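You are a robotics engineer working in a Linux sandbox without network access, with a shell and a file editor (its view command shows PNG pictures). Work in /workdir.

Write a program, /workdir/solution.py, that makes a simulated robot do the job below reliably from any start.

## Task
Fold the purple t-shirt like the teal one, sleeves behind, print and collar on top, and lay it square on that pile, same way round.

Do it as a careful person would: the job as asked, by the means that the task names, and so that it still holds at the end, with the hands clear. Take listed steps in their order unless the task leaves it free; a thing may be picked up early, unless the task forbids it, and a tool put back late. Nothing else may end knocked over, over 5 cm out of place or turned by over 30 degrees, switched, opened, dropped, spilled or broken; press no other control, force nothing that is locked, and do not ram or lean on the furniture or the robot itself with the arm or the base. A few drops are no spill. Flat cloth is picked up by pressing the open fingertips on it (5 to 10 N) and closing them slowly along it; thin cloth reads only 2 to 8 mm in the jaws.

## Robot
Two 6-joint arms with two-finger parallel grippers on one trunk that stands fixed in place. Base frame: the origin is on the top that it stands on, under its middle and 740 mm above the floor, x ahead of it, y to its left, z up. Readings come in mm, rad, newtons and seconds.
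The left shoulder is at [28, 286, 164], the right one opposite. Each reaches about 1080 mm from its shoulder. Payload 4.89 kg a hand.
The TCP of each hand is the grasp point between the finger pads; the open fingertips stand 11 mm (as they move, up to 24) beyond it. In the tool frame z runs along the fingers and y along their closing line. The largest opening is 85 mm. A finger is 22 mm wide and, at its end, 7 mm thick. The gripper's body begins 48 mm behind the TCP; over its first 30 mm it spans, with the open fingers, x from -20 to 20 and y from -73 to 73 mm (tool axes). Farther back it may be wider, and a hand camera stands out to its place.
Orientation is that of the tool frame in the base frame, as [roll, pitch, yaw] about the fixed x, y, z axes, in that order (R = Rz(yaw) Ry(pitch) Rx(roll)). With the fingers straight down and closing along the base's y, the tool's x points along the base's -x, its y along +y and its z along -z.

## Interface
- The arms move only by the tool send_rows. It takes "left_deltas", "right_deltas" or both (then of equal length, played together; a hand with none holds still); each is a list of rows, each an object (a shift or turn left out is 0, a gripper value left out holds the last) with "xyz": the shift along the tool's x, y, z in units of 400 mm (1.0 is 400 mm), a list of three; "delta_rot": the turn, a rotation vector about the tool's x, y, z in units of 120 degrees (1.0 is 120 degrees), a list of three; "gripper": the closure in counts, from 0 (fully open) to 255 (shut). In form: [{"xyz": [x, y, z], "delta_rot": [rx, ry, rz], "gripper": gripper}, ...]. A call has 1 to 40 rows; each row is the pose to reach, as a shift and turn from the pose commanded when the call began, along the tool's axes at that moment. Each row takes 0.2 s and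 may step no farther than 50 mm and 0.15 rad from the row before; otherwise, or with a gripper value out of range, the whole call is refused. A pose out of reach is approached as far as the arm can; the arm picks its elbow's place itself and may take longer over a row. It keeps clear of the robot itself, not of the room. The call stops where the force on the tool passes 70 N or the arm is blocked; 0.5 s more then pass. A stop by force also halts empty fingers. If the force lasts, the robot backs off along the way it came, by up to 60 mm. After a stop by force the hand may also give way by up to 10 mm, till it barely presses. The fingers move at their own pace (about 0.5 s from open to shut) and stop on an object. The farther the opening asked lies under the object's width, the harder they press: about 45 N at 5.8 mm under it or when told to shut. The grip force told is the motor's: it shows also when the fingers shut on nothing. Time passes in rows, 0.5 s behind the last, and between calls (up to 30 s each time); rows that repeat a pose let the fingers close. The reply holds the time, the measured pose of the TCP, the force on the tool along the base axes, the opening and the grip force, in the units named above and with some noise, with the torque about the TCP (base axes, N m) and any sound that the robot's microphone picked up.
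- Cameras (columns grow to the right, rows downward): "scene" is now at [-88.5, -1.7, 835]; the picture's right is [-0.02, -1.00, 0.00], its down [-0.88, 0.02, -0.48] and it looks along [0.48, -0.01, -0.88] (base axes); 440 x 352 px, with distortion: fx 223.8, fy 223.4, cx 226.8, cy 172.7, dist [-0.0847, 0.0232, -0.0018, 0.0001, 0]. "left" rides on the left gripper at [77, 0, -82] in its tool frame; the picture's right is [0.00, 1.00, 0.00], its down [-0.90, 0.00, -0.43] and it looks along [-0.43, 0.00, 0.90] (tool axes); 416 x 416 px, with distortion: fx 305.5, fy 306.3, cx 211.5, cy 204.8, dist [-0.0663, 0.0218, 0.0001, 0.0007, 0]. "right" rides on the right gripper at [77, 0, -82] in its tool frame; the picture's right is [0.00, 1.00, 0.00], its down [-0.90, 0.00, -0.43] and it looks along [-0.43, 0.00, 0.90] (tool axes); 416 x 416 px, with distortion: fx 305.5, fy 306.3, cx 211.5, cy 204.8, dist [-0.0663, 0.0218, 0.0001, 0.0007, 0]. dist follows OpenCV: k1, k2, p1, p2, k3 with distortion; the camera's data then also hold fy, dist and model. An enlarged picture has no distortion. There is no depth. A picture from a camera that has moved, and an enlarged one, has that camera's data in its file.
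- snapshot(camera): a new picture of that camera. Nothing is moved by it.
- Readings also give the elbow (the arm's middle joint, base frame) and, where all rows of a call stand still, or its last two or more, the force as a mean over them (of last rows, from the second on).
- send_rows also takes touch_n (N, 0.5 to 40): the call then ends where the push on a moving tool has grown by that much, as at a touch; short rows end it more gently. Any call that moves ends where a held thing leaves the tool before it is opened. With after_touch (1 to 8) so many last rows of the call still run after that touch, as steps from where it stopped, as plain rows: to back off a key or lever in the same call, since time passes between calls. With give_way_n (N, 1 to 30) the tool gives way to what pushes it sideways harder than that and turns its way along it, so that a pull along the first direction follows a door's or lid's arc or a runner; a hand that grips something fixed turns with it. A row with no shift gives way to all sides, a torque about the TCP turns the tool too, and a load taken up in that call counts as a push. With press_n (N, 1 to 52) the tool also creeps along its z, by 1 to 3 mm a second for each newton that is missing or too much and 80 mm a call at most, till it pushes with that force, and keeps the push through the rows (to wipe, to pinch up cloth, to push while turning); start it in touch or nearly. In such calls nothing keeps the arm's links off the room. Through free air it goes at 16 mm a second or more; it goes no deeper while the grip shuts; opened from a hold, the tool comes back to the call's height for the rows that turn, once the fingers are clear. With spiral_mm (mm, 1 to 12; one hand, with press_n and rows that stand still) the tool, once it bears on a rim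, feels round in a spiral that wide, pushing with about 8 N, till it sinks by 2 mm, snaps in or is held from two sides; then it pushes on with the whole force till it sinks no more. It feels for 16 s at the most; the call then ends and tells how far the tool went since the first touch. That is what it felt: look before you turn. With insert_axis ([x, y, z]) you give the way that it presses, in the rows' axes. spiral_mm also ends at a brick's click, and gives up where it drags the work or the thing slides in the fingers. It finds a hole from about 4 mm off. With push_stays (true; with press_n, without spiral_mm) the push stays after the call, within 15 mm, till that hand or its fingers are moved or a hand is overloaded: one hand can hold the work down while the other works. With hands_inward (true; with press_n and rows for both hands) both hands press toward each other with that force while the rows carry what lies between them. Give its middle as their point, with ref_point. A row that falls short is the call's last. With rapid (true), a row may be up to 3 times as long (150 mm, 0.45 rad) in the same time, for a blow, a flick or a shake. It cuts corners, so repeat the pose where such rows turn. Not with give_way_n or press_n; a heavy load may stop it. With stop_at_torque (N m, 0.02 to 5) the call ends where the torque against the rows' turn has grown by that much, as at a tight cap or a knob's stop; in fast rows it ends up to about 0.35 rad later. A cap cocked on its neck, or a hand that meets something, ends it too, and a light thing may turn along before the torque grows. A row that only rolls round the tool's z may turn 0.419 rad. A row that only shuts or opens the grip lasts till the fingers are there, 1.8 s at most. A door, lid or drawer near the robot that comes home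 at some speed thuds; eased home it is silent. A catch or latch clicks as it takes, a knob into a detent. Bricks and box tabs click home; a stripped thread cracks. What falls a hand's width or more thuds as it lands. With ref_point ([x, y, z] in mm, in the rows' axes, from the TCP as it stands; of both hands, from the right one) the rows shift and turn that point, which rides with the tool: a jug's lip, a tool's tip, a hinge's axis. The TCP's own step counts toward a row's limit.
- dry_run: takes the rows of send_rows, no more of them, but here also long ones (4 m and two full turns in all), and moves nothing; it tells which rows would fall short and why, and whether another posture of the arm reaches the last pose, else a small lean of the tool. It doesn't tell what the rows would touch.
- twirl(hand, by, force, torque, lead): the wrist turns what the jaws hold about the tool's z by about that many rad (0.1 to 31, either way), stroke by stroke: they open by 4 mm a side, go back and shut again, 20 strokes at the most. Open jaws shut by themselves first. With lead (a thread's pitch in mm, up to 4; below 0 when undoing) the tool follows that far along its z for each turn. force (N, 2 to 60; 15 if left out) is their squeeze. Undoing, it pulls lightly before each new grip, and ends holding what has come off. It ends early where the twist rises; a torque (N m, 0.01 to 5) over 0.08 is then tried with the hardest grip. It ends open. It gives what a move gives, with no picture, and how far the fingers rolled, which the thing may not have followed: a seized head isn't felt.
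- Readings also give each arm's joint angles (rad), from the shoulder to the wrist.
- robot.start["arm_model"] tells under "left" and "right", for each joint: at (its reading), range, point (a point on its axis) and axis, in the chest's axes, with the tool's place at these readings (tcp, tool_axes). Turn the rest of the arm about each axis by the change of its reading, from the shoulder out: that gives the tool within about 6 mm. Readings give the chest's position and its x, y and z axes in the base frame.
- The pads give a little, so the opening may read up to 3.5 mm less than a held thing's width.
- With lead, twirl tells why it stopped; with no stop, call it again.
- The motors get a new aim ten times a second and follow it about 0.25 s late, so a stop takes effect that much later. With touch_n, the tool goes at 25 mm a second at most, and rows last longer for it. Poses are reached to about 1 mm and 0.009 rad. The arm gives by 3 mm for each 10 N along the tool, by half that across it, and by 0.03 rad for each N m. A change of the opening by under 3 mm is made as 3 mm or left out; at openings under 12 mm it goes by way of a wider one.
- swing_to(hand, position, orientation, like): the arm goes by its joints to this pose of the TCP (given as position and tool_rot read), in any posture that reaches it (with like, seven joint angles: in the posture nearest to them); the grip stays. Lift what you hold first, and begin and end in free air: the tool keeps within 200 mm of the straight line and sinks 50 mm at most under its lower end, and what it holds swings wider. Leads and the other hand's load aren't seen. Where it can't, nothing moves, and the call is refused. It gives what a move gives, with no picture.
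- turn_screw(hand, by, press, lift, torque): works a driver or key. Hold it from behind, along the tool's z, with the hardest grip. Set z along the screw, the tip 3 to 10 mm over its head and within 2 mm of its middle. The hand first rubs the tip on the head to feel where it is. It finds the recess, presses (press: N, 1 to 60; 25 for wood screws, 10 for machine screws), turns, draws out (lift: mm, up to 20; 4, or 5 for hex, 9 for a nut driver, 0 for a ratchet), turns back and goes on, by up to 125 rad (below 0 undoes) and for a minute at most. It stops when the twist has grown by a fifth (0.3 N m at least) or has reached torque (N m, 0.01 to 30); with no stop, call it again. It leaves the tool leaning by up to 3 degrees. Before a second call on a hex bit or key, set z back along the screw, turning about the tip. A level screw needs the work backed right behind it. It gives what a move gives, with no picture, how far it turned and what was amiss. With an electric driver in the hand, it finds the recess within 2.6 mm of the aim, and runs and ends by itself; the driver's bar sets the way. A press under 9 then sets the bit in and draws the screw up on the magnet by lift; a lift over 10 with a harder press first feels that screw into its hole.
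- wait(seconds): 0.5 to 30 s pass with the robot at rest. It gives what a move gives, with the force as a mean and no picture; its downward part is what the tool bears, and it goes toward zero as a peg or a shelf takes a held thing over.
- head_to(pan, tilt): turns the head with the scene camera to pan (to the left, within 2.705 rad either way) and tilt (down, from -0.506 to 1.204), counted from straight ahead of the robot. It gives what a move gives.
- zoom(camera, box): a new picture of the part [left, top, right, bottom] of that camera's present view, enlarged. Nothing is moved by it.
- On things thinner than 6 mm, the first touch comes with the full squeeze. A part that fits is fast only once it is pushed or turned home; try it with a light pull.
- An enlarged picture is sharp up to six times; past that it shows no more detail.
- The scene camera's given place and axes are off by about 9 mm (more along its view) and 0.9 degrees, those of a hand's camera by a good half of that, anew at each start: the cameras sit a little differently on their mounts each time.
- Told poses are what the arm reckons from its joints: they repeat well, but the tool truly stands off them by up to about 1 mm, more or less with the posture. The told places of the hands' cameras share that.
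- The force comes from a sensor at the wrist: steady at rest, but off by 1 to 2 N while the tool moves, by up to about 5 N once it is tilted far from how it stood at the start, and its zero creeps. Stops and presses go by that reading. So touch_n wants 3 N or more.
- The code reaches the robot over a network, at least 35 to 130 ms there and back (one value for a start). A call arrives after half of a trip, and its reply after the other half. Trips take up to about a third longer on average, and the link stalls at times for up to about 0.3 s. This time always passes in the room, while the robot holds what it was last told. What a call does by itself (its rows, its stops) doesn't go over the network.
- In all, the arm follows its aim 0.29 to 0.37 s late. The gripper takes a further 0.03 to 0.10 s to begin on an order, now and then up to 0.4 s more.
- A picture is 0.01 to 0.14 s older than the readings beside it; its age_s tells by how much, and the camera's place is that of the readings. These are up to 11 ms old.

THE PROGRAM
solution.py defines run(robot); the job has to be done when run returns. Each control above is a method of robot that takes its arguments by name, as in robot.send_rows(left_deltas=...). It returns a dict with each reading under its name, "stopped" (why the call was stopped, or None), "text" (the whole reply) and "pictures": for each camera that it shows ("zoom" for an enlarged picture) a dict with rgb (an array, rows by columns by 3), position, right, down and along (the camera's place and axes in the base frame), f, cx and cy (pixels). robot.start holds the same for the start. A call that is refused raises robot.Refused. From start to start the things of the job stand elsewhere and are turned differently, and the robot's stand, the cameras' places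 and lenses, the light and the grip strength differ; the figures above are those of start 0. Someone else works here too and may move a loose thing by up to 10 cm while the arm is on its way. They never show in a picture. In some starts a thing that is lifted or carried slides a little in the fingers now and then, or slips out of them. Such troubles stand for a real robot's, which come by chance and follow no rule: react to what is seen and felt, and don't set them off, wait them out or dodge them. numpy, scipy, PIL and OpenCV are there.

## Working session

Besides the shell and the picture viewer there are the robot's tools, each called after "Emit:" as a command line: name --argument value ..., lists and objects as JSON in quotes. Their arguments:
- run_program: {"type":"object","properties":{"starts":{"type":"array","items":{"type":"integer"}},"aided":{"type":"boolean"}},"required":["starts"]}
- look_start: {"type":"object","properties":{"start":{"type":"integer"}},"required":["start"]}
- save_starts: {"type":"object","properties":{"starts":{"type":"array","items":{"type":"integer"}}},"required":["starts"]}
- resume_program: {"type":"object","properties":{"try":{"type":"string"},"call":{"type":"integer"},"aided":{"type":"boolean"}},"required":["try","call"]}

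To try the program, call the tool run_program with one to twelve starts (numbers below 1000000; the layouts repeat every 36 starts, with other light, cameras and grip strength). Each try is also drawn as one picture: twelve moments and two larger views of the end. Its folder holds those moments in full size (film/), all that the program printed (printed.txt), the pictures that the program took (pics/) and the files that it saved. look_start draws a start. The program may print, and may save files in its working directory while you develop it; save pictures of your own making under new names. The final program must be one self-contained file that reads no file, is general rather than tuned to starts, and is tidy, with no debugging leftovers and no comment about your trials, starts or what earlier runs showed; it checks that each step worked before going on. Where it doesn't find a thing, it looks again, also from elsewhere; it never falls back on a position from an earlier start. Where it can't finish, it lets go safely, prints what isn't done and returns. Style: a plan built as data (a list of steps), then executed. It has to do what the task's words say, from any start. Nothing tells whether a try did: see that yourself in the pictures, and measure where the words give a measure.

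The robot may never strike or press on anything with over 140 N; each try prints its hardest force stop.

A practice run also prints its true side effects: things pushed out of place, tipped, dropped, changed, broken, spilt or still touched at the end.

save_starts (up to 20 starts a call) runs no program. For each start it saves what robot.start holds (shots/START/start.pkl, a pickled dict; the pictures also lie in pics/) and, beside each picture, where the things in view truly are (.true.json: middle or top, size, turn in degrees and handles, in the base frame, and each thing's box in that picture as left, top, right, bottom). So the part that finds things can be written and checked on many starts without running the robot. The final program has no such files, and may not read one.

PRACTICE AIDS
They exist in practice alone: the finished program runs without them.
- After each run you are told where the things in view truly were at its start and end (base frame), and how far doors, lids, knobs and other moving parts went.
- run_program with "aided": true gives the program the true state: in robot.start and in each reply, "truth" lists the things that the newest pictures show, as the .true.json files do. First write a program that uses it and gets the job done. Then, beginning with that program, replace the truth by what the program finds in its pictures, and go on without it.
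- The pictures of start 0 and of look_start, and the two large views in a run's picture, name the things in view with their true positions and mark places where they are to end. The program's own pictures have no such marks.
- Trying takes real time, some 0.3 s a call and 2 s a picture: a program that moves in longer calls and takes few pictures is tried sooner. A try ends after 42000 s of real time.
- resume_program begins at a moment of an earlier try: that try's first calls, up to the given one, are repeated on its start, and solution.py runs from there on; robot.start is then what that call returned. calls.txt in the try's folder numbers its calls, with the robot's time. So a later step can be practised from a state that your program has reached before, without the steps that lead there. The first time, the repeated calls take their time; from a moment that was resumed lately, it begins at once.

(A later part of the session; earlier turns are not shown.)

```bash
cd /workdir && cat src/p/2_shape.py src/p/3_rig.py src/p/4_moves.py
```

```text
Body = namedtuple("Body", "frame corners edges")


def rim_span(outline, frame, stations):
    """The lowest and highest u of the outline at each of these v."""
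    u, v = frame.local(outline.rim)
    near = np.abs(v - np.asarray(stations)[:, None]) < 4
    if not near.any(axis=1).all():
        raise Trouble("the shirt does not lie spread out")
    return np.where(near, u, np.inf).min(axis=1), np.where(near, u, -np.inf).max(axis=1)


def hem_corners(outline, angle, rearward=1.5):
    """A frame from the middle of the outline's rear end, and that end's corners at +u and at -u.

    A corner is far out and, rearward times as much, far back. An end that points away from the
    camera seems to lie farther out, by its raised edge.
    """
    frame = Frame(outline.middle, angle)
    inward = 6 * frame.v * (frame.v[0] < 0)
    for _ in range(2):
        u, v = frame.local(outline.rim)
        corners = {side: outline.rim[np.argmax(side * u - rearward * v)] + inward for side in (1, -1)}
        if length(corners[1] - corners[-1]) < PACKET_WIDTH / 2:
            raise Trouble("the shirt has no straight end")
        frame = Frame((corners[1] + corners[-1]) / 2, bearing(corners[1] - corners[-1]) - QUARTER)
    return frame, corners


def find_hem(outline, angle, slack):
    """As hem_corners, for an end that is as long, as straight and as square as the hem."""
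    for rearward in (1.5, 4):
        frame, corners = hem_corners(outline, angle, rearward)
        width = length(corners[1] - corners[-1])
        across = Frame(frame.origin, frame.angle - QUARTER)
        stations = [v for v in np.arange(-120.0, 121.0, 20.0) if not behind_post(across.point(0, v))]
        bulge = np.abs(rim_span(outline, across, stations)[0]).max()
        flare = np.ptp(rim_span(outline, frame, [15.0])) - width
        if abs(width - BODY_WIDTH + 10) <= 36 + slack and bulge <= 28 and flare <= 33 + slack:
            return frame, corners
    raise Trouble("the hem does not lie flat")


def behind_post(point):
    return point[0] < 2 * POST_RADIUS and abs(point[1]) < 35


def find_body(outline, angle, reach, folded=()):
    """The lower body of a shirt that runs roughly along angle from its hem, for at least reach.

    The frame starts at the hem, on the middle line. The sides in folded are folded in.
    """
    frame, corners = hem_corners(outline, angle)
    stations = np.arange(40.0, reach, 10.0)
    edges = dict(zip((-1, 1), rim_span(outline, frame, stations)))
    middles = np.mean([edges[side] - side * (PACKET_WIDTH if side in folded else BODY_WIDTH) / 2
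                       for side in edges], axis=0)
    slope, offset = np.polyfit(stations, middles, 1)
    frame = Frame(frame.point(offset, 0), frame.angle + np.arctan(slope))
    return Body(frame, corners, dict(zip((-1, 1), rim_span(outline, frame, stations))))


def find_cuff(outline, frame, side, table_edge):
    """The u and v of a place on the table just inside the cuff on that side, however the sleeve lies.

    For a sleeve that hangs over the table's edge, it is a place by the armpit.
    """
    u, v = frame.local(outline.cells)
    on_table = outline.cells[:, 0] < table_edge
    out = np.where((v > 225) & (v < 390) & on_table, side * u, 0)
    sleeve = out > max(BODY_WIDTH / 2 + 4, out.max() - 45)
    if sleeve.sum() < 60:
        if frame.point(side * 230, 295)[0] < table_edge:
            raise Trouble("a sleeve is hidden under the shirt")
        flank = on_table & (side * u > BODY_WIDTH / 2 - 30)
        return side * (BODY_WIDTH / 2 - 13), v[flank].max(initial=225) - 20
    middle = min(v[sleeve].mean() - 5, v[sleeve].max() - 14)
    return side * (out[np.abs(v - middle) < 8].max() - 12), middle


def find_packet(outline, angle):
    """A frame along the packet's middle line from its folded end, and the slope of that end in it."""
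    frame = Frame(outline.middle, angle)
    u, v = frame.local(outline.rim)
    fold = (np.abs(u) < 65) & (v < 0)
    if fold.sum() < 20:
        raise Trouble("the shirt has no folded end")
    slope, offset = np.polyfit(u[fold], v[fold], 1)
    end = Frame(frame.point(0, offset), angle - np.arctan(slope))
    stations = np.arange(25.0, 180.0, 10.0)
    slope, offset = np.polyfit(stations, np.mean(rim_span(outline, end, stations), axis=0), 1)
    return Frame(end.point(offset, 0), end.angle + np.arctan(slope)), slope


def check_neat(outline, pile, leniency):
    """Checks that the outline is that of a square packet on the pile, with its print in the middle."""
    u, v = pile.frame.local(outline.rim)
    edges = np.array([(u.max(), v.max()), (-u.min(), -v.min())])
    if np.abs(edges - (PACKET_WIDTH / 2, PACKET_LENGTH / 2)).max() > 27 + 4 * leniency:
        raise Trouble("the shirt does not lie square on the pile")
    frame, width, depth = outline.box(pile.frame.angle)
    if outline.area < (0.835 - 0.02 * leniency) * width * depth:
        raise Trouble("the shirt is not folded square")
    design = outline.lift(print_mask(outline.view, outline.middle), PACKET_TOP)
    if not (design.any() and shows_print(outline)):
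        raise Trouble("the print does not show on top")
    if np.abs(frame.local(outline.GRID[design].mean(0) + PRINT_LOW * frame.v)).max() > 21 + 5 * leniency:
        raise Trouble("the print is not in the middle")


# ---------------------------------------------------------------- the hanging shirt

Sight = namedtuple("Sight", "origin lowest print_area")


def sight_hanging(view, centre, half_width, half_height):
    """The cloth's lowest corner and its print, as seen on an upright plane through centre."""
    across = unit(np.cross(UP, centre - view.origin))
    plane = (centre + np.arange(-half_height, half_height, 1.5)[:, None, None] * UP
             + np.arange(-half_width, half_width, 1.5)[None, :, None] * across)
    cloth = largest(morph(view.sample(view.colour("purple"), plane) > 0.5, cv2.MORPH_OPEN, 2))
    if not cloth.any():
        raise Trouble("the hanging shirt is not in sight")
    points = plane[cloth]
    corner = points[(np.linalg.norm(points - points[0], axis=1) < 45) & (points[:, 2] < points[0, 2] + 25)]
    design = view.sample(print_mask(view, centre), plane) > 0.5
    return Sight(view.origin, at(corner.mean(0), points[0, 2]), design.sum() * 1.5 ** 2)


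def facing_print(sights):
    """The sights that show the print, if it faces them and is not just glimpsed in a fold."""
    showing = [sight for sight in sights if sight.print_area > 700]
    return showing if len(showing) > 1 and max(sight.print_area for sight in sights) > 1600 else []


def triangulate(sights):
    """Where the lines of sight to the lowest corner meet."""
    rays = [unit(sight.lowest - sight.origin) for sight in sights]
    across = [1.004 * np.eye(3) - np.outer(ray, ray) for ray in rays]
    return np.linalg.solve(sum(across), sum(matrix @ sight.lowest for matrix, sight in zip(across, sights)))


# ---------------------------------------------------------------- the robot

PARKED = {hand: (vec(560, 170 * SIDE[hand], 380), aim(-1.0 * SIDE[hand])) for hand in HANDS}
ASIDE = {hand: (vec(480, 495 * SIDE[hand], 300), aim(0)) for hand in HANDS}
HANDS_APART = 84
ROW_TURN = 0.145
EMPTY = 0.8  # the jaws read less than this with no cloth in them


class Rig:
    """Moves the hands through waypoints, each a dict of hand: (position, rotation or None)."""

    def __init__(self, robot):
        self.robot, self.reply = robot, robot.start
        self.pose = {hand: self.measured(hand) for hand in HANDS}
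        self.holding = set()
        self.parking = dict(PARKED)
        self.head = None
        self.error = np.zeros(6)

    def measured(self, hand):
        return (np.array(self.reply[hand + "_position"], float),
                Rotation.from_euler("xyz", self.reply[hand + "_tool_rot"]))

    def position(self, hand):
        return self.pose[hand][0]

    def width(self, hand):
        return self.reply[hand + "_width"]

    def rows(self, waypoints, step, gap=HANDS_APART):
        """The waypoints cut into rows."""
        hands = [hand for hand in HANDS if any(hand in waypoint for waypoint in waypoints)]
        rows = [{hand: self.pose[hand] for hand in hands}]
        for waypoint in waypoints:
            start, goal = rows[-1], dict(rows[-1])
            for hand, (position, rotation) in waypoint.items():
                wish = start[hand][1] if rotation is None else rotation
                goal[hand] = position, leaned(hand, position, wish)
            rows += stretch_rows(start, goal, step)
        gaps = [hand_gap({**self.pose, **row}) for row in rows]
        if min(gaps) < min(gap, gaps[0] - 5):
            raise OutOfReach("the hands would meet")
        return rows[1:]

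    def deltas(self, rows, openings=()):
        """The rows as the robot takes them; openings are for the first rows, None for no change."""
        calls = {}
        for hand in rows[0]:
            position, rotation = self.pose[hand]
            to_tool = rotation.inv()
            deltas = [{"xyz": (to_tool.apply(row[hand][0] - position) / 400).tolist(),
                       "delta_rot": ((to_tool * row[hand][1]).as_rotvec() / np.radians(120)).tolist()}
                      for row in rows]
            for delta, opening in zip(deltas, openings):
                if opening is not None:
                    delta["gripper"] = int(round(255 * (1 - opening / FULL_OPENING)))
            calls[hand + "_deltas"] = deltas
        return calls

    def miss(self, row):
        return max(length(self.position(hand) - position) for hand, (position, _) in row.items())

    def send(self, rows, openings=(), **options):
        """Plays the rows and checks that the hands still hold what they held."""
        self.reply = self.robot.send_rows(**self.deltas(rows, openings), **options)
        plain = not (options or self.reply["stopped"])
        for hand, wanted in rows[-1].items():
            reached = self.measured(hand)
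            distance, angle = apart(reached, wanted)
            self.pose[hand] = wanted if plain and distance <= 3 and angle <= 0.03 else reached
        slipped = {hand for hand in self.holding if self.width(hand) < EMPTY}
        self.holding -= slipped
        if slipped:
            raise Trouble(f"the cloth slipped out of the {' and the '.join(slipped)} hand")

    def move(self, *waypoints, step=48, opening=None, rest=0):
        """Goes through the waypoints. Where the arms narrowly miss a row, they go on with the next."""
        rows = waypoints + waypoints[-1:] * rest
        for _ in range(7):
            rows = self.rows(rows, step)
            self.send(rows[:40], [opening])
            misses = [self.miss(row) for row in rows[:40]]
            done = len(misses) if misses[-1] <= 12 else np.argmin(misses) + 1
            rows = rows[done:]
            if self.reply["stopped"] or misses[done - 1] > (28 if rows else 12):
                break
            if not rows:
                return
        raise Trouble(f"a move fell short ({self.reply['stopped'] or 'out of reach'})")

    def touch_down(self, waypoint):
        """Lowers the hands to the waypoint, or gently onto what they meet."""
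        self.send(self.rows([waypoint], step=20), touch_n=8)
        if self.miss(waypoint) > 28:
            raise Trouble("something is in the fingers' way")

    def tauten(self, shifts):
        """Shifts the hands till the cloth between them pulls, and eases them back a little."""
        waypoint = {hand: (self.position(hand) + shift, None) for hand, shift in shifts.items()}
        self.send(self.rows([waypoint], step=20), touch_n=4)
        self.move({hand: (self.position(hand) - 10 * unit(shift), None) for hand, shift in shifts.items()})

    def hindrances(self, *waypoints):
        """The hands that could not follow the waypoints, or "both" if they would be in each other's way."""
        try:
            rows = self.rows(waypoints, step=48, gap=HANDS_APART + 6)
        except OutOfReach:
            return {"both"}
        rows = [{hand: (with_margin(position), rotation) for hand, (position, rotation) in row.items()}
                for row in rows]
        calls = -(-len(rows) // 40)
        for k in range(calls):
            lines = self.robot.dry_run(**self.deltas(rows[k::calls]))["text"].splitlines()
            faults = [line for line in lines if "short" in line]
            if faults:
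                return {"both" if "other arm" in line else line.split()[0] for line in faults}
        return set()

    def shut(self, hands, openings, **options):
        """Shuts the fingers by way of these openings and checks that there is cloth in them."""
        self.send([{hand: self.pose[hand] for hand in hands}] * len(openings), openings, **options)
        self.holding |= {hand for hand in hands if self.width(hand) >= EMPTY}
        if not self.holding.issuperset(hands):
            raise Trouble("the fingers shut on nothing")

    def pinch(self, hands, opening):
        """Picks up flat cloth: presses the open fingertips on it and closes them slowly."""
        self.shut(hands, [None, None] + list(np.linspace(opening, 0, 5)[1:]), press_n=7)

    def release(self, shifts, opening):
        """Opens the fingers, shifts each hand off the cloth and lifts it clear."""
        self.holding -= set(shifts)
        waypoints = [{hand: (self.position(hand) + share * shift + rise * UP, None)
                      for hand, shift in shifts.items()} for share, rise in ((0, 0), (1, 0), (1, 70))]
        self.send(self.rows(waypoints, step=45, gap=0), [opening])

    def park(self):
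        """Takes both hands out of the scene camera's view of the table, one by one if need be."""
        for hands in (HANDS, HANDS[:1], HANDS[1:], HANDS[:1]):
            away = {hand: self.position(hand) for hand in hands
                    if length(self.position(hand) - self.parking[hand][0]) > 10}
            if away:
                with suppress(Trouble):
                    self.move({hand: (at(place, max(place[2], 160)), None) for hand, place in away.items()},
                              {hand: self.parking[hand] for hand in away})

    def zoom(self, points):
        """An enlarged picture of the scene camera that shows these points."""
        pixels = View(self.head).pixel(points)
        size = self.head["rgb"].shape[1::-1]
        box = np.concatenate([np.clip(pixels.min(0), 0, size), np.clip(pixels.max(0) + 1, 0, size)])
        return self.robot.zoom(camera="scene", box=[int(side) for side in box])["pictures"]["zoom"]

    def look(self, low, high):
        """The scene camera's view of the box between these corners."""
        return View(self.zoom(box_corners(low, high)), self.error)

    def hand_view(self, hand):
        return View(self.robot.snapshot(camera=hand)["pictures"][hand])


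def apart(pose, other):
    """The distance and the angle between two poses."""
    return length(pose[0] - other[0]), (pose[1].inv() * other[1]).magnitude()


def with_margin(position):
    """A position by the camera post, moved a little nearer to it."""
    outward = at(position, 0)
    return position - 6 * unit(outward) * (length(outward) < 3 * POST_RADIUS)


def hand_gap(poses):
    """How near the two hands' axes come, from the fingertips to the wrists."""
    along = np.linspace(FINGERTIPS, -WRIST_BACK, 8)[:, None]
    left, right = (poses[hand][0] + along * poses[hand][1].apply(UP) for hand in HANDS)
    return np.linalg.norm(left[:, None] - right, axis=-1).min()


def stretch_rows(start, goal, step):
    """Even rows from start to goal, none of them longer than step or turning too far."""
    count = 1
    while count <= 200:
        rows = [{hand: between(hand, start[hand], goal[hand], (k + 1) / count) for hand in goal}
                for k in range(count)]
        steps = [apart(a[hand], b[hand]) for a, b in zip([start] + rows, rows) for hand in goal]
        excess = np.divide(steps, (step, ROW_TURN)).max()
        if excess <= 1:
            return rows
        count = max(count + 1, int(count * excess))
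    raise OutOfReach("the way leads over an arm's base")


def between(hand, start, goal, share):
    """The pose at this share of the way from start to goal, the way round that the wrist can turn."""
    position = start[0] + share * (goal[0] - start[0])
    turn = (start[1].inv() * goal[1]).as_rotvec()
    roll = wrist_roll(hand, *goal) - wrist_roll(hand, *start)
    if abs(turn[2] + roll) > np.pi and length(turn) > 0.1:
        turn -= 2 * np.pi * unit(turn)
    return position, leaned(hand, position, start[1] * Rotation.from_rotvec(share * turn))


# ---------------------------------------------------------------- ways of handling cloth

LEVEL = Rotation.identity()
Way = namedtuple("Way", "cost hand style rotation wrists")  # for one hand to pinch and follow a route


def tipped(way, tilt, turn=0.0):
    """A turn about the vertical, then a tilt that puts the wrist ahead of the fingers along way."""
    return Rotation.from_rotvec(tilt * unit(np.cross(UP, way))) * Rotation.from_euler("z", turn)


def tool_poses(hand, track, rotation):
    """The TCP's poses for a track: two above the pinch, those along the track, and two clear of its end."""
    start, (end, last) = track[0][0], track[-1]
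    off = end + 55 * at(last.apply(UP), 0) + 14 * UP
    poses = []
    for place, change in [(start + 90 * UP, LEVEL), (start + 42 * UP, LEVEL), *track,
                          (off, last), (off + 70 * UP, last)]:
        wish = change * rotation
        fingers = leaned(hand, place - FINGERTIPS * wish.apply(UP), wish).apply(UP)
        poses.append((place - FINGERTIPS * fingers + 11 * length(fingers[:2]) * UP, wish))
    return poses


def strain(hand, places, fingers):
    """For fingertips at these places, pointing along fingers: where the wrist has to be, how far the hand
    has to lean for that, and how near it comes to its own shoulder."""
    wrists = places - (FINGERTIPS + WRIST_BACK) * fingers
    x, y, _ = (wrists - ARM_BASE[hand]).T
    room = np.hypot(x, y)
    cramped = np.maximum(WRIST_ROOM - room, 0)
    wrists[:, :2] += np.column_stack([x, y]) * (cramped / room)[:, None]
    angles = np.arctan2(y, x) - SIDE[hand] * np.arccos(WRIST_ASIDE / (room + cramped))
    shoulders = ARM_BASE[hand][:2] + WRIST_ASIDE * np.column_stack([np.cos(angles), np.sin(angles)])
    gaps = [np.linalg.norm((places - back * fingers)[:, :2] - shoulders, axis=1) for back in (0, 80)]
    return wrists, cramped / WRIST_BACK / np.abs(fingers[:, 2]), np.min(gaps)


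def find_ways(hand, route, styles, closing, stiffness):
    """The least awkward ways for a hand to do its part, its fingers closing along closing."""
    ways = []
    for style, heading in itertools.product(styles, (closing + QUARTER, closing - QUARTER)):
        places, changes = zip(*route(hand, style))
        places, changes = np.array(places), Rotation.concatenate(changes)
        outward = toward(heading) @ unit(at(places[0] - ARM_BASE[hand], 0))
        for slant in (0, 0.13, -0.13, 0.26, -0.26, 0.39, -0.39, 0.52, -0.52):
            rotation = aim(heading, QUARTER + slant)
            wrists, leans, gap = strain(hand, places, changes.apply(rotation.apply(UP)))
            if leans[0] < 0.08 and leans.max() < 0.9 and gap > 66:
                cost = styles[style] + 4 * abs(slant) - 0.8 * outward + 20 * leans[0]
                cost += stiffness * (leans.max() + max(100 - gap, 0) / 150)
                ways.append(Way(cost, hand, style, rotation, wrists))
    return sorted(ways, key=lambda way: way.cost)[:160]


def wrists_meet(ways):
    return any(np.linalg.norm(one.wrists - other.wrists, axis=1).min() < HANDS_APART + 7
               for one, other in itertools.combinations(ways, 2))


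class Hold:
    """Cloth in the fingers, on its way along a route."""

    def __init__(self, rig, route, ways):
        self.rig, self.route, self.ways = rig, route, ways
        self.hands = [way.hand for way in ways]
        self.passed = 3

    def waypoints(self):
        tracks = [tool_poses(way.hand, self.route(way.hand, way.style), way.rotation) for way in self.ways]
        return [dict(zip(self.hands, poses)) for poses in zip(*tracks)]

    def advance(self, count=None, **options):
        """Goes on by so many places of the route, or to its end."""
        waypoints = self.waypoints()[self.passed:-2][:count]
        self.passed += len(waypoints)
        self.rig.move(*waypoints, **options)

    def slip_off(self, opening):
        """Opens a little and draws the fingers off, so that the cloth's edge falls flat."""
        end, off = self.waypoints()[-3:-1]
        self.rig.release({hand: off[hand][0] - end[hand][0] for hand in self.hands}, opening)


def pick_up(rig, route, styles, closing, opening, hands=HANDS, stiffness=0):
    """Pinches the cloth in the least awkward way in which the hands can follow the route.

    route(hand, style) gives a track: the places of the fingertips from the pinch on, each with the
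    hand's turn since the pinch. Each hand takes one of the styles, {style: cost}. The stiffer the
    cloth, the more it costs if a hand has to lean on the way.
    """
    choices = itertools.product(*(find_ways(hand, route, styles, closing, stiffness) for hand in hands))
    hopeless, trials = set(), 0
    for ways in sorted(choices, key=lambda ways: sum(way.cost for way in ways)):
        if trials > 250 or not hopeless.isdisjoint(map(id, ways)) or wrists_meet(ways):
            continue
        hold = Hold(rig, route, ways)
        waypoints = hold.waypoints()
        hindrances = rig.hindrances(*waypoints)
        if not hindrances:
            rig.move(*waypoints[:2], opening=opening)
            rig.touch_down(waypoints[2])
            rig.pinch(hands, opening)
            return hold
        hopeless |= {id(way) for way in ways if way.hand in hindrances}
        trials += 1
    raise OutOfReach("the hands cannot get at the cloth")


def fold_track(start, end, tilt):
    """Carries the cloth over in an arc that is a little flatter than it would allow."""
    return [(start + (end - start) * (1 - np.cos(np.pi * share)) / 2
             + 0.35 * np.sin(np.pi * share) * length(end - start) * UP, tipped(end - start, tilt * share))
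            for share in np.linspace(0, 1, 9)]


def trailing_curve(hanging, drag):
    """(distance still to go, height) for laying down hanging cloth so that it trails.

    Along a parabola the cloth settles with no slack; the drag on top of that pulls it smooth.
    """
    return [(hanging * share ** 2 + drag * share, hanging * share)
            for share in (1.06, 0.98, 0.88, 0.75, 0.6, 0.45, 0.3, 0.15, 0)]


def off_pile(pile, points):
    """How far the points lie outside the pile, seen from above."""
    u, v = pile.frame.local(points)
    u, v = np.abs(u) - pile.width / 2, np.abs(v) - pile.length / 2
    return np.hypot(np.maximum(u, 0), np.maximum(v, 0)) + np.minimum(np.maximum(u, v), 0)


def choose_site(edge, pile):
    """Where the shirt can lie flat, face down: a frame from the middle of its hem to its collar.

    On a shallow table the collar end hangs over the far edge.
    """
    half = [(0, 0), (75, 0), (152, 0), (152, 70), (152, 140), (152, 210), (152, 270), (190, 240),
            (215, 280), (232, 305), (190, 365), (132, 395), (52, 430)]
    shape = np.array(half + [(-u, v) for u, v in half[1:]] + [(0, 100), (0, 200), (0, 300)], float)
    cuffs, pinched = shape[:, 1] == 280, np.isin(shape[:, 1], (0, 240, 280))
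    natural = 0.0 if pile.frame.v[0] < 0 else np.pi
    origins = grid(np.arange(POST_RADIUS + 9.0, edge - 50, 8), np.arange(-240.0, 241, 8)).reshape(-1, 1, 3)
    best = None
    for angle in natural + np.radians(np.arange(-24, 25, 4)):
        points = origins + shape[:, :1] * toward(angle + QUARTER) + shape[:, 1:] * toward(angle)
        beyond, room = points[..., 0] - edge, off_pile(pile, points)
        crowding = [(beyond + 15, 1), (beyond[:, cuffs].max(1, keepdims=True) + 50, 30),
                    (55 - room, 3), (15 - room, 10), (40 - room[:, pinched], 15),
                    (np.abs(points[..., 1]) - 400, 2), (35 - points[..., 0], 10)]
        crowding += [(POST_RADIUS + gap - np.linalg.norm(points, axis=-1), weight)
                     for gap, weight in ((45, 12), (17, 40))]
        crowding += [(gap - np.linalg.norm(points - base, axis=-1), weight)
                     for base in ARM_BASE.values() for gap, weight in ((215, 4), (150, 25))]
        cost = sum(weight * np.maximum(depth, 0).sum(1) for depth, weight in crowding)
        cost += 200 * abs(angle - natural) + 0.1 * np.linalg.norm(points.mean(1) - vec(390, 0), axis=-1)
        if best is None or cost.min() < best[0]:
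            best = cost.min(), Frame(origins[cost.argmin(), 0], angle)
    return best[1]
```

```bash
cd /workdir && sed -n 1,300p src/p/5_steps.py
```

```text
# ---------------------------------------------------------------- the steps

SIDE_GAP = 66     # from the packet's middle line to each hand
STRIP_CREEP = 15  # how far the shirt slides after its hem when that is lifted

# The choices that a hand has, with their costs: its tilt at the end of a fold, its first and last tilt
# over the pile, and how far it swings aside there.
FOLDING_TILTS = {0.5: 0, 0.25: 0.5, 0.0: 1}
STACKING_TILTS = {(0.6, 0.6): 0, (0.9, 0.6): 0.1, (1.2, 0.6): 0.4, (0.3, 0.3): 0.5, (0.0, 0.0): 1}
STACKING_SWINGS = {0.0: 0, 0.45: 0.675, 0.9: 1.35}
# The hands that may carry the packet, with their gaps from its middle line.
STACKING_HANDS = {HANDS: (SIDE_GAP, 42), ("left",): (0,), ("right",): (0,)}


class Job:
    """What is known of the table, and the steps that work on it."""

    def __init__(self, robot):
        self.rig = Rig(robot)
        self.edge = self.pile = self.site = None
        self.side = {}       # for each hand, the sign of the site's u on its side
        self.holder = None   # the hand that the shirt hangs from
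        self.spin = 0.0      # how far that hand is turned
        self.sleeves = {}    # where each hand finds its sleeve, as far as that is known
        self.bad_lays = 0    # how often in a row the shirt was laid out with no flat hem
        self.lie = None      # the bearing from the hem to the collar, as the shirt was last laid
        self.outline = self.hem = self.body = None
        self.tries = 0       # how often the present step has failed

    # ---- looking

    def look_at_pile(self):
        view = self.rig.look(vec(-130, -560), vec(self.edge, 560))
        rough = Outline(view, view.colour("teal"), PILE_TOP, "teal shirt")
        pile = find_pile(self.rig.look(rough.cells.min(0) - 50, rough.cells.max(0) + 50))
        if abs(pile.width - PILE_WIDTH) > 12 or abs(pile.length - PILE_LENGTH) > 12:
            raise Trouble("the teal shirt is partly hidden")
        return pile

    def follow_pile(self):
        """Takes note of where the pile is now, if all of it can be seen."""
        with suppress(Trouble):
            self.pile = self.look_at_pile()

    def look_at_shirt(self, height=CLOTH_TOP):
        """Clears the view and finds the shirt's outline."""
        self.rig.park()
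        view = self.rig.look(vec(0, -520), vec(self.edge + 40, 520))
        rough = Outline(view, view.colour("purple"), height, "purple shirt")
        view = self.rig.look(rough.cells.min(0) - 30, rough.cells.max(0) + 30)
        self.outline = Outline(view, view.colour("purple"), height, "purple shirt")
        return self.outline

    def look_from_hand(self, hand, height):
        view = self.rig.hand_view(hand)
        return Outline(view, view.colour("purple"), height, "purple shirt")

    def look_down_on_pile(self):
        """The shirt's outline on the pile, from right above it."""
        rig, above = self.rig, at(self.pile.frame.origin, 400)
        hand = "left" if above[1] > 0 else "right"
        for shift in (vec(70, 0), vec(150, -60 * SIDE[hand])):
            waypoint = {hand: (above + shift, aim(0, QUARTER + 0.3)), OTHER[hand]: ASIDE[OTHER[hand]]}
            if not rig.hindrances(waypoint):
                rig.move(waypoint, opening=FULL_OPENING, rest=1)
                return self.look_from_hand(hand, PILE_TOP + 15)
        return self.look_at_shirt(PILE_TOP + 20)

    def calibrate(self):
        """Finds how the scene camera sits on its mount, by showing it the fingertips."""
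        rig = self.rig
        rig.robot.head_to(pan=0.0, tilt=HEAD_TILT)
        rig.head = rig.robot.snapshot(camera="scene")["pictures"]["scene"]
        sightings = []
        for x, y, heading in ((430, 200, QUARTER), (220, 130, 2.2)):
            rig.move({hand: (vec(x, y * SIDE[hand], 170 + 30 * self.tries), aim(-heading * SIDE[hand], 0.8))
                      for hand in HANDS}, opening=0, rest=1)
            for hand in HANDS:
                position, rotation = rig.measured(hand)
                picture = rig.zoom(box_corners(position - 70, position + 70))
                pixel, match = find_fingertips(picture, position, rotation)
                if match > 0.6:
                    sightings.append((picture, position, pixel))
        if len(sightings) < 3:
            raise Trouble("the scene camera does not show the fingertips")
        rig.error = mount_error(sightings)

    def survey(self):
        """Finds the table's edge and the pile. An arm that hides the pile is parked farther aside."""
        rig = self.rig
        for aside in ([], ["left"], ["right"]):
            rig.parking = {hand: (ASIDE if hand in aside else PARKED)[hand] for hand in HANDS}
            rig.park()
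            self.edge = find_table_edge(rig.look(vec(240, -300), vec(770, 300)))
            with suppress(Trouble):
                self.pile = self.look_at_pile()
                break
        else:
            raise Trouble("the teal shirt is not in full view")
        self.site = choose_site(self.edge, self.pile)
        self.side = {hand: SIDE[hand] * int(np.sign(self.site.u[1])) for hand in HANDS}
        self.holder = min(HANDS, key=self.side.get)

    # ---- spreading the shirt

    def hanging_pose(self, hand, spin=0.0):
        return vec(min(370, self.edge - 110), 60 * SIDE[hand], 620), aim(SIDE[hand] * (spin - 0.35))

    def watching_pose(self, hand, heading):
        """The free hand's pose for looking at the hanging shirt's lower end."""
        heading *= -SIDE[hand]
        camera = self.hanging_pose(OTHER[hand])[0] - 330 * toward(heading) - 330 * UP
        return camera - aim(heading, 0.55).apply(HAND_CAMERA), aim(heading, 0.55)

    def survey_corners(self):
        """The lying shirt's corners, seen from the head and from a hand, the likeliest cuff first."""
        rig, hand = self.rig, self.holder
        outline = self.look_at_shirt(3)
        sightings = [find_corners(outline)]
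        x, y, _ = outline.middle
        for shift in (50, -50):
            above = vec(np.clip(x - 23, 170, 500), np.clip(y + shift * SIDE[hand], -200, 200), 370)
            poses = {hand: (above, aim(0)), OTHER[hand]: ASIDE[OTHER[hand]]}
            with suppress(Trouble):
                rig.move(poses, opening=FULL_OPENING, rest=1)
                sightings.append(find_corners(self.look_from_hand(hand, 3)))
        corners, cuff = rank_corners(sightings), self.sleeves.get(hand)
        if cuff is None:
            return corners
        return sorted(corners, key=lambda c: length(c.point - cuff) - 100 * begins_cuff(c, corners))

    def find_grips(self):
        """Places to pick the shirt up by, the best first, as (point, closing direction).

        A shirt that stays doubled up, because each corner holds both halves, is lifted by its middle.
        """
        grips = []
        for corner in self.survey_corners():
            point = corner.point + 38 * corner.edge + (6 + 4 * self.tries) * corner.inward
            if off_pile(self.pile, point) > 0:
                point = self.off_the_pile(point, corner.inward, 33)
            grips.append((point, bearing(corner.inward)))
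        grips.insert(0 if self.bad_lays % 5 == 4 else len(grips), (self.outline.innermost(), QUARTER))
        return [(at(point, 3 if off_pile(self.pile, point) > 0 else PILE_TOP + 15), closing)
                for point, closing in grips
                if point[0] < self.edge - 20 and not -20 < off_pile(self.pile, point) < 33]

    def hang_up(self):
        """Lifts the shirt by one place, so that it hangs free."""
        rig, hand = self.rig, self.holder
        for point, closing in self.find_grips():
            with suppress(OutOfReach):
                lifting = [(point, LEVEL), (at(point, 220), LEVEL)]
                hold = pick_up(rig, lambda *_: lifting, {None: 0}, closing, 45, [hand])
                break
        else:
            raise Trouble("the hand cannot get at the shirt")
        self.sleeves = {}
        rig.move(hold.waypoints()[3], {hand: self.hanging_pose(hand)})

    def find_sleeve_end(self, place, outward):
        """A grip at the outer end of the cloth that lies free on the table by that place."""
        cells = self.outline.cells
        free = (cells[:, 0] < self.edge - 20) & (off_pile(self.pile, cells) > 33)
        cells = cells[free & (np.linalg.norm(cells - place, axis=1) < 70)]
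        if len(cells) < 400:
            raise OutOfReach("a sleeve does not lie free")
        out = cells @ outward
        return at(cells[out > out.max() - 28].mean(0), CLOTH_TOP)

    def lift_by_sleeves(self, places, turn):
        """Takes both sleeves off the table, the fingers turned that far, and stretches the shirt."""
        self.look_at_shirt()
        way = places["left"] - places["right"]
        grips = {hand: self.find_sleeve_end(places[hand], SIDE[hand] * unit(way)) for hand in HANDS}
        centre = vec(self.hanging_pose("left")[0][0], self.laying_frame().origin[1], 460)
        half = vec(0, min(length(grips["left"] - grips["right"]), 360) / 2)

        def route(hand, _):
            return [(grips[hand], LEVEL), (at(grips[hand], 120), LEVEL), (centre + SIDE[hand] * half, LEVEL)]

        hold = pick_up(self.rig, route, {None: 0}, bearing(way) + turn, 45)
        self.sleeves, self.spin = {}, 0.0
        hold.advance(rest=3)
        self.rig.tauten({hand: SIDE[hand] * (vec(0, 240) - half) for hand in HANDS})

    def lift_shirt(self):
        """By both sleeves at once, if it is known where they lie; that is tried only once."""
        if len(self.sleeves) == 2:
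            places, self.sleeves = self.sleeves, {self.holder: self.sleeves[self.holder]}
            for turn in (0.0, QUARTER):
                with suppress(OutOfReach):
                    return self.lift_by_sleeves(places, turn)
        return self.hang_up()

    def look_round(self, spin):
        """Spins the hanging shirt and gives the free hand's sights of it from three sides."""
        rig, holder, taker = self.rig, self.holder, OTHER[self.holder]
        self.spin = np.clip(spin, -3.1, 2.7)
        sights = []
        for heading in (1.6, 2.05, 2.5):
            poses = {holder: self.hanging_pose(holder, self.spin), taker: self.watching_pose(taker, heading)}
            rig.move(poses, rest=1 if sights else 9)
            sights.append(sight_hanging(rig.hand_view(taker), rig.position(holder) - 350 * UP, 200, 250))
        return sights

    def face_print(self):
        """Spins the shirt till its print, or else the closed side of its folds, faces the free hand."""
        glimpses = {}
        for spin in (0.0, -3.0, -1.5, 1.5):
            sights = self.look_round(spin)
            areas = [sight.print_area for sight in sights]
            if max(areas) > 0 and not facing_print(sights):
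                sights = self.look_round(spin + 0.7 * np.sign(areas[0] - areas[2]))
            if facing_print(sights):
                return facing_print(sights)
            glimpses[spin] = sum(areas)
        return self.look_round(wrap(max(glimpses, key=glimpses.get) + np.pi))

    def take_lowest(self, sights):
        """The free hand takes the lowest corner that it has seen. Whether it got it."""
        rig, hand = self.rig, OTHER[self.holder]
        grip, tip = rig.position(self.holder), triangulate(sights)
        if length(at(tip - grip, 0)) > 130 or tip[2] < 50:
            return False
        heading = -SIDE[hand] * np.clip(-SIDE[hand] * bearing(grip - tip), 1.6, 2.35)
        rotation = aim(heading, np.interp(tip[2], (70, 140), (0.85, 0.55)))
        rig.move({hand: (tip + 25 * UP - 90 * toward(heading), rotation)}, opening=76, rest=1)
        with suppress(Trouble):
            tip = triangulate(sights + 2 * [sight_hanging(rig.hand_view(hand), tip + 10 * UP, 30, 50)])
        rig.move({hand: (tip + 25 * UP, rotation)}, step=35)
        with suppress(Trouble):
            rig.shut([hand], [0])
            return True
        rig.move({hand: (tip + 25 * UP - 120 * toward(heading), rotation)}, opening=FULL_OPENING, rest=8)
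        return False

    def take_sleeves(self):
        """Takes the lowest corner under the print: the other sleeve, if the shirt hangs by one."""
        if self.rig.holding == set(HANDS):
            return
        sights = self.face_print()
        for _ in range(4):
            if self.take_lowest(sights):
                return
            sights = self.look_round(self.spin - np.copysign(0.5, self.spin))
        raise Trouble("the free hand did not get the lowest corner")

    def laying_frame(self):
        """Where the hem is to come down, clear of the pile: a frame from its middle, away from the collar."""
        away = self.site.v[0] > 0
        hem = vec(min(self.edge - 42, 470) if away else np.clip(self.edge - 320, 270, 330),
                  np.clip(self.site.point(0, 200)[1], -70, 70))
        to_pile = vec(0, np.sign(self.pile.frame.origin[1]))
        flank = BODY_WIDTH / 2 * to_pile - 80 * self.site.v
        return Frame(self.off_the_pile(hem + flank, -to_pile, 0) - flank, 0.0 if away else np.pi)

    def lay_out(self):
        """Stretches the shirt between its sleeves and lays it out so that its hem lies flat."""
        rig, holder, taker = self.rig, self.holder, OTHER[self.holder]
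        frame = self.laying_frame()
        span = length(rig.position(holder) - rig.position(taker)) - 5
        nearest = 175 + max(abs(frame.origin[1]) - 70, 0)
        rotations = {holder: self.hanging_pose(holder, np.clip(self.spin, -2.1, 2.0))[1],
                     taker: aim(-SIDE[taker] * QUARTER, 1.4)}
        laying = []
        for ahead, height in trailing_curve(CUFF_TO_HEM, 70):
            centre = frame.point(0, ahead - 290, FINGERTIPS + max(height, 55))
            centre[0] = max(centre[0], nearest)
            half = frame.u * (span if height > 120 else min(span, 390)) / 2
            laying.append({hand: (centre + self.side[hand] * half, rotations[hand]) for hand in HANDS})
        middle = (rig.position(holder) + rig.position(taker)) / 2
        start = (laying[0][holder][0] + laying[0][taker][0]) / 2
        levelling, droop = [], QUARTER * (rig.position(holder)[2] > rig.position(taker)[2] + 100)
        for share in (1 / 3, 2 / 3):
            way = self.side[taker] * frame.u * np.cos((1 - share) * droop) - UP * np.sin((1 - share) * droop)
            centre, half = middle + share * (start - middle), 0.45 * span * way
            turning = between(taker, rig.pose[taker], (centre + half, rotations[taker]), share)[1]
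            levelling.append({holder: (centre - half, rotations[holder]), taker: (centre + half, turning)})
        rig.move(*levelling, laying[0], rest=3)
        rig.move(*laying[1:], step=40)
        rig.release(dict.fromkeys(HANDS, 20 * UP), 50)
        self.lie, self.sleeves = frame.angle + np.pi, {hand: at(rig.position(hand), 0) for hand in HANDS}

    def find_trailing_sleeve(self):
        """If a hand held a corner of the hem, the sleeve that it missed trails where the hem should be.

        If the print shows beside it, the hands have to swap sleeves.
        """
        rim = self.outline.rim
        trail = self.laying_frame().local(rim)[1]
        tip = rim[trail > trail.max() - 10].mean(0)
        nearer = min(HANDS, key=lambda hand: length(self.sleeves[hand] - tip))
        self.holder = OTHER[nearer] if shows_print(self.outline) else nearer
        self.sleeves[self.holder] = tip
        if self.holder != nearer or trail.max() < -110 or self.bad_lays % 5 == 4:
            del self.sleeves[OTHER[self.holder]]

    def check_hem(self):
```

```bash
cd /workdir && sed -n 300,540p src/p/5_steps.py; cat src/p/6_plan.py
```

```text
    def check_hem(self):
        """A hem that was already laid on the site may have a curled corner."""
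        outline, on_site = self.look_at_shirt(), toward(self.lie) @ self.site.v > 0
        try:
            self.hem, self.bad_lays = find_hem(outline, self.lie, slack=20 * on_site), 0
        except Trouble:
            self.bad_lays += 1
            if self.sleeves and not on_site:
                self.find_trailing_sleeve()
            raise

    def lay_face_down(self):
        """Lifts the shirt by the corners of its hem and lays it on the site.

        That turns it over if it lay the other way round, and else only lays it afresh.
        """
        self.follow_pile()
        site = self.site = choose_site(self.edge, self.pile)
        frame, corners = self.hem
        way = int(np.sign(frame.v @ site.v))
        grips = {}
        for hand, side in self.side.items():
            inward = -way * side * frame.u
            point = at(corners[way * side], 4) + (6 + 2 * way + 4 * self.tries) * frame.v + 14 * inward
            grips[hand] = self.off_the_pile(point, inward, 24)
        gap = length(grips["left"] - grips["right"]) + 8
        turn = wrap(site.angle - bearing(way * frame.v))
        lifting = site.local(frame.origin)[1] + np.array((70, 200, 330) if way > 0 else (-50, -90, -60))
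        room = np.inf if site.v[0] > 0 else BODY_LENGTH + 20
        curve = list(zip(lifting, (170, 330, 460)))
        curve += [(min(22 + ahead, room), 8 + height)
                  for ahead, height in trailing_curve(BODY_LENGTH - 26, 60)]

        def route(hand, tilt):
            u = self.side[hand] * gap / 2
            return [(grips[hand], LEVEL)] + [
                (site.point(u, v, z), tipped(-site.v, tilt * max(z - 170, 0) / 290, turn)) for v, z in curve]

        hold = pick_up(self.rig, route, {0.0: 0, 0.4: 0.2, 0.7: 0.6}, frame.angle, 36)
        self.sleeves = {}
        hold.advance(4, rest=3)
        hold.advance(step=40)
        hold.slip_off(32)
        self.lie, self.sleeves = site.angle, {hand: site.point(205 * self.side[hand], 285) for hand in HANDS}

    def check_face(self):
        """A print that runs over the table's edge shows as a bite out of the chest."""
        outline = self.look_at_shirt()
        chest = np.array([self.site.point(u, v) for u in range(-40, 41, 4) for v in range(260, 340, 4)])
        bitten = ~outline.covers(chest) & (chest[:, 0] < self.edge - 10)
        if shows_print(outline) or bitten.sum() > 20:
            self.sleeves = {OTHER[self.holder]: self.sleeves[self.holder]}
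            self.holder = OTHER[self.holder]
            raise Trouble("the shirt lies face up, so the hands have to swap sleeves")

    def check_spread(self):
        """Sleeves that were drawn over the table's edge may lie turned back; they fold in all the same."""
        outline = self.look_at_shirt()
        body = self.body = find_body(outline, self.site.angle, 200)
        if np.abs(body.edges[1] - body.edges[-1] - BODY_WIDTH).max() > 26 + 4 * self.tries:
            raise Trouble("the shirt does not lie spread out")
        reaches = [side * find_cuff(outline, body.frame, side, self.edge)[0] for side in (1, -1)]
        if min(reaches) < 166 - 8 * self.tries and self.overhang() < 45:
            raise Trouble("a sleeve is curled up")

    # ---- folding

    def overhang(self):
        """How far the collar hangs over the table's edge."""
        return self.body.frame.point(0, BODY_LENGTH)[0] - self.edge

    def off_the_pile(self, point, way, room):
        """The point, moved along way till the fingers have that much room beside the pile."""
        for _ in range(10):
            if off_pile(self.pile, point) < room:
                point = point + 4 * way
        return point

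    def fold_side(self, hand, height, bias):
        """Folds the side by that hand onto the back, by the cuff and the hem's corner.

        The first fold tugs the shoulders along; bias moves the sleeve's crease out to make up for that.
        """
        side, frame = self.side[hand], self.body.frame
        self.follow_pile()

        def mirrored(u, v, crease, shift, z):
            start = self.off_the_pile(frame.point(u - 5 * side * self.tries, v, 4), -side * frame.u, 45)
            return start, frame.point(2 * side * crease - frame.local(start)[0], v + shift, z)

        u, v = find_cuff(self.outline, frame, side, self.edge)
        overhang = np.clip((self.overhang() - 20) / 100, 0, 1)
        crease = PACKET_WIDTH / 2 + 0.13 * (side * u - 193) + bias + (bias - 9) * overhang
        sleeve = mirrored(u, v, crease, -8, height)
        hem = frame.local(self.body.corners[side])[1]
        styles = {(tilt, inset): cost + (inset - 15) / 15
                  for tilt, cost in FOLDING_TILTS.items() for inset in (15, 45)}

        def route(which, style):
            tilt, inset = style
            corner = mirrored(side * (BODY_WIDTH / 2 - 13), hem + inset, 89, 0, 10)
            near, far = sorted((corner, sleeve), key=lambda fold: fold[0][0])
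            return fold_track(*(near if which == hand else far), tilt)

        hold = pick_up(self.rig, route, styles, frame.angle + QUARTER, 32)
        self.sleeves = {}
        hold.advance()
        hold.slip_off(24)

    def fold_left(self):
        self.fold_side("left", height=14, bias=3)

    def check_left(self):
        side, outline = self.side["left"], self.look_at_shirt()
        body = self.body = find_body(outline, self.site.angle, 200, folded=[side])
        widths = body.edges[1] - body.edges[-1]
        if widths.min() < 210 or (side * body.frame.local(outline.rim)[0]).max() > 125:
            raise Trouble("the left side is not folded in")

    def fold_right(self):
        self.fold_side("right", height=22, bias=-4)

    def check_strip(self):
        outline = self.look_at_shirt(8)
        body = self.body = find_body(outline, self.site.angle, 250, folded=[1, -1])
        widths = body.edges[1] - body.edges[-1]
        if widths.min() < 135 or np.ptp(body.frame.local(outline.rim)[0]) > PACKET_WIDTH + 35:
            raise Trouble("the sides are not folded in")

    def fold_hem(self):
        """Folds the hem up over the shoulders, first drawing them onto the table if they overhang."""
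        rig, frame = self.rig, self.body.frame
        drag = self.overhang() + 20 if self.overhang() > -5 else 0
        seen = min(frame.local(self.outline.rim)[1].max(), BODY_LENGTH + 15)
        middle, collar = 0, BODY_LENGTH - drag if drag else seen - STRIP_CREEP
        top = 80 + 1.15 * drag
        styles = {(tilt, 10 + 4 * self.tries + more): cost + more / 25
                  for tilt, cost in FOLDING_TILTS.items() for more in (0, 10, 22)}

        def route(hand, style):
            tilt, inside = style
            u, end = self.side[hand] * SIDE_GAP, collar - 45 + inside
            start = frame.point(u, frame.local(self.body.corners[self.side[hand]])[1] + inside, 7)
            if not drag:
                return fold_track(start, frame.point(u, end, 20), tilt)
            curve = [(inside + 15, top / 2, 0), (inside + 5, top, 0), (end - 230, max(0.85 * top, 150), 0),
                     (end - 130, 140, 0), (end - 60, 85, 0), (end - 20, 45, 0.6), (end, 20, 1)]
            return [(start, LEVEL)] + [(frame.point(u + middle, v, z), tipped(frame.v, share * tilt))
                                       for v, z, share in curve]

        hold = pick_up(rig, route, styles, frame.angle, 40)
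        if drag:
            hold.advance(5, step=36, rest=1)
            middle, collar = self.sight_shoulders(frame, collar)
        hold.advance()
        hold.slip_off(24)

    def sight_shoulders(self, frame, expected):
        """The u of the shoulders' middle and the v of the collar, as the hands' cameras see them."""
        rims = {}
        for hand in HANDS:
            with suppress(Trouble):
                rims[self.side[hand]] = frame.local(self.look_from_hand(hand, CLOTH_TOP).rim)
        collar = max((v[np.abs(u) < 75].max(initial=0) for u, v in rims.values()), default=expected)
        collar = np.clip(collar, expected - 75, expected + 60)
        flanks = [side * (side * u[np.abs(v - collar + 55) < 20]).max(initial=0)
                  for side, (u, v) in rims.items()]
        both_seen = len(flanks) == 2 and abs(np.ptp(flanks) - PACKET_WIDTH) < 45
        return np.clip(np.mean(flanks), -25, 25) if both_seen else 0, collar

    def check_packet(self):
        outline = self.look_at_shirt(12)
        _, width, depth = outline.box(self.site.angle)
        if abs(width - PACKET_WIDTH - 3) > 26 + 3 * self.tries or abs(depth - PACKET_LENGTH) > 40:
            raise Trouble("the shirt is not folded to the size of the pile")
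        if shows_print(outline):
            raise Trouble("the print is not on the underside")

    def stack(self):
        """Lifts the packet by its fold and lays it on the pile, which turns the print up."""
        frame, slope = find_packet(self.outline, self.site.angle)
        hanging = PACKET_LENGTH - 25

        def route(hand, style):
            """Where the fold is askew, the hands keep the packet's middle line straight."""
            gap, swing, first_tilt, last_tilt = style
            pile, u = self.pile.frame, self.side[hand] * gap
            lifting = (11 + slope * u, 12), (50, 130 - slope * u), (110, hanging + 115 - slope * u)
            track = [(frame.point(u, v, z), LEVEL) for v, z in lifting]
            for ahead, height in [(hanging + 30, hanging + 50)] + trailing_curve(hanging, 25)[1:]:
                share = min(height / hanging, 1)
                tilt = last_tilt + share * (first_tilt - last_tilt)
                middle = pile.point(0, 25 - PACKET_LENGTH / 2 + ahead - 20 * (tilt - last_tilt),
                                    PILE_TOP + 12 + height)
                along = slope * (pile.v - share * (pile.v + UP)) - pile.u
                aside = -np.sign(pile.origin[1]) * swing * min(share / 0.3, 1)
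                track.append((middle + u * along, tipped(toward(pile.angle + np.pi + aside), tilt,
                                                         wrap(pile.angle + np.pi - frame.angle) + aside)))
            return track

        for hands, gaps in STACKING_HANDS.items():
            styles = {(gap, swing, *tilts):
                      STACKING_TILTS[tilts] + (SIDE_GAP - gap) / 12 + STACKING_SWINGS[swing]
                      for tilts, gap, swing in itertools.product(STACKING_TILTS, gaps, STACKING_SWINGS)}
            with suppress(OutOfReach):
                hold = pick_up(self.rig, route, styles, frame.angle, 46, hands, stiffness=7)
                break
        else:
            raise Trouble("the hands cannot take the packet to the pile")
        hold.advance(2, rest=1)
        self.follow_pile()
        hold.advance(1, step=40, rest=3)
        hold.advance(step=30)
        hold.slip_off(28)

    def check_pile(self):
        """What seems amiss from the head may be a trick of the slanting view, so a hand looks again."""
        try:
            check_neat(self.look_at_shirt(PILE_TOP + 20), self.pile, self.tries)
        except Trouble:
            check_neat(self.look_down_on_pile(), self.pile, self.tries)

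    def let_go(self):
        """Lays down whatever shut hands may hold, over the table, and leaves them open and clear of it."""
        rig = self.rig
        hands = [hand for hand in HANDS if hand in rig.holding or (self.site and rig.width(hand) < EMPTY)]
        if hands:
            middle = np.mean([rig.position(hand) for hand in hands], axis=0)
            if middle[2] > 70:
                with suppress(Trouble):
                    shift = at(self.site.point(0, 260) - middle, 0)
                    rig.move({hand: (rig.position(hand) + shift, None) for hand in hands})
                with suppress(Trouble):
                    rig.move({hand: (at(rig.position(hand), 100), None) for hand in hands})
        low = [hand for hand in HANDS if hand in hands or rig.position(hand)[2] < 160]
        if low:
            rig.release(dict.fromkeys(low, 20 * UP), 40)


# ---------------------------------------------------------------- the plan

# When a step fails, the plan goes on from the first of its back_to, next time from the second, and so on.
Step = namedtuple("Step", "name action back_to")

SETBACKS = 20
AFRESH = [Job.lift_shirt]
PLAN = [
    Step("calibrate the scene camera", Job.calibrate, [Job.calibrate]),
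    Step("find the pile and room to fold", Job.survey, [Job.calibrate]),
    Step("lift the shirt", Job.lift_shirt, AFRESH),
    Step("take it by both sleeves", Job.take_sleeves, AFRESH),
    Step("lay it out", Job.lay_out, AFRESH),
    Step("see the hem lie flat", Job.check_hem, AFRESH),
    Step("lay it on its face", Job.lay_face_down, [Job.check_hem] * 2 + AFRESH),
    Step("see it lie face down", Job.check_face, AFRESH),
    Step("see it lie spread", Job.check_spread, [Job.check_hem] * 2 + AFRESH),
    Step("fold in the left side", Job.fold_left, [Job.check_spread, Job.check_hem] + AFRESH),
    Step("see the left side folded", Job.check_left, AFRESH),
    Step("fold in the right side", Job.fold_right, [Job.check_left] * 2 + AFRESH),
    Step("see both sides folded", Job.check_strip, AFRESH),
    Step("fold up the hem", Job.fold_hem, [Job.check_strip] * 2 + AFRESH),
    Step("see the packet's size", Job.check_packet, AFRESH),
    Step("lay it on the pile", Job.stack, [Job.check_packet] * 2 + AFRESH),
    Step("see it lie square, print up", Job.check_pile, AFRESH),
]


def run(robot):
    job = Job(robot)
    actions = [step.action for step in PLAN]
    index, failures = 0, [0] * len(PLAN)
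    while index < len(PLAN):
        step = PLAN[index]
        job.tries = min(failures[index], 3)
        try:
            step.action(job)
            index += 1
        except (Trouble, robot.Refused) as trouble:
            print(f"Could not {step.name}: {trouble}.")
            with suppress(Trouble, robot.Refused):
                job.let_go()
            if sum(failures) == SETBACKS:
                print("Not done: " + "; ".join(step.name for step in PLAN[index:]) + ".")
                return
            back_to = step.back_to[failures[index] % len(step.back_to)]
            failures[index] += 1
            index = actions.index(back_to)
    print("The purple t-shirt lies folded on the pile.")
```

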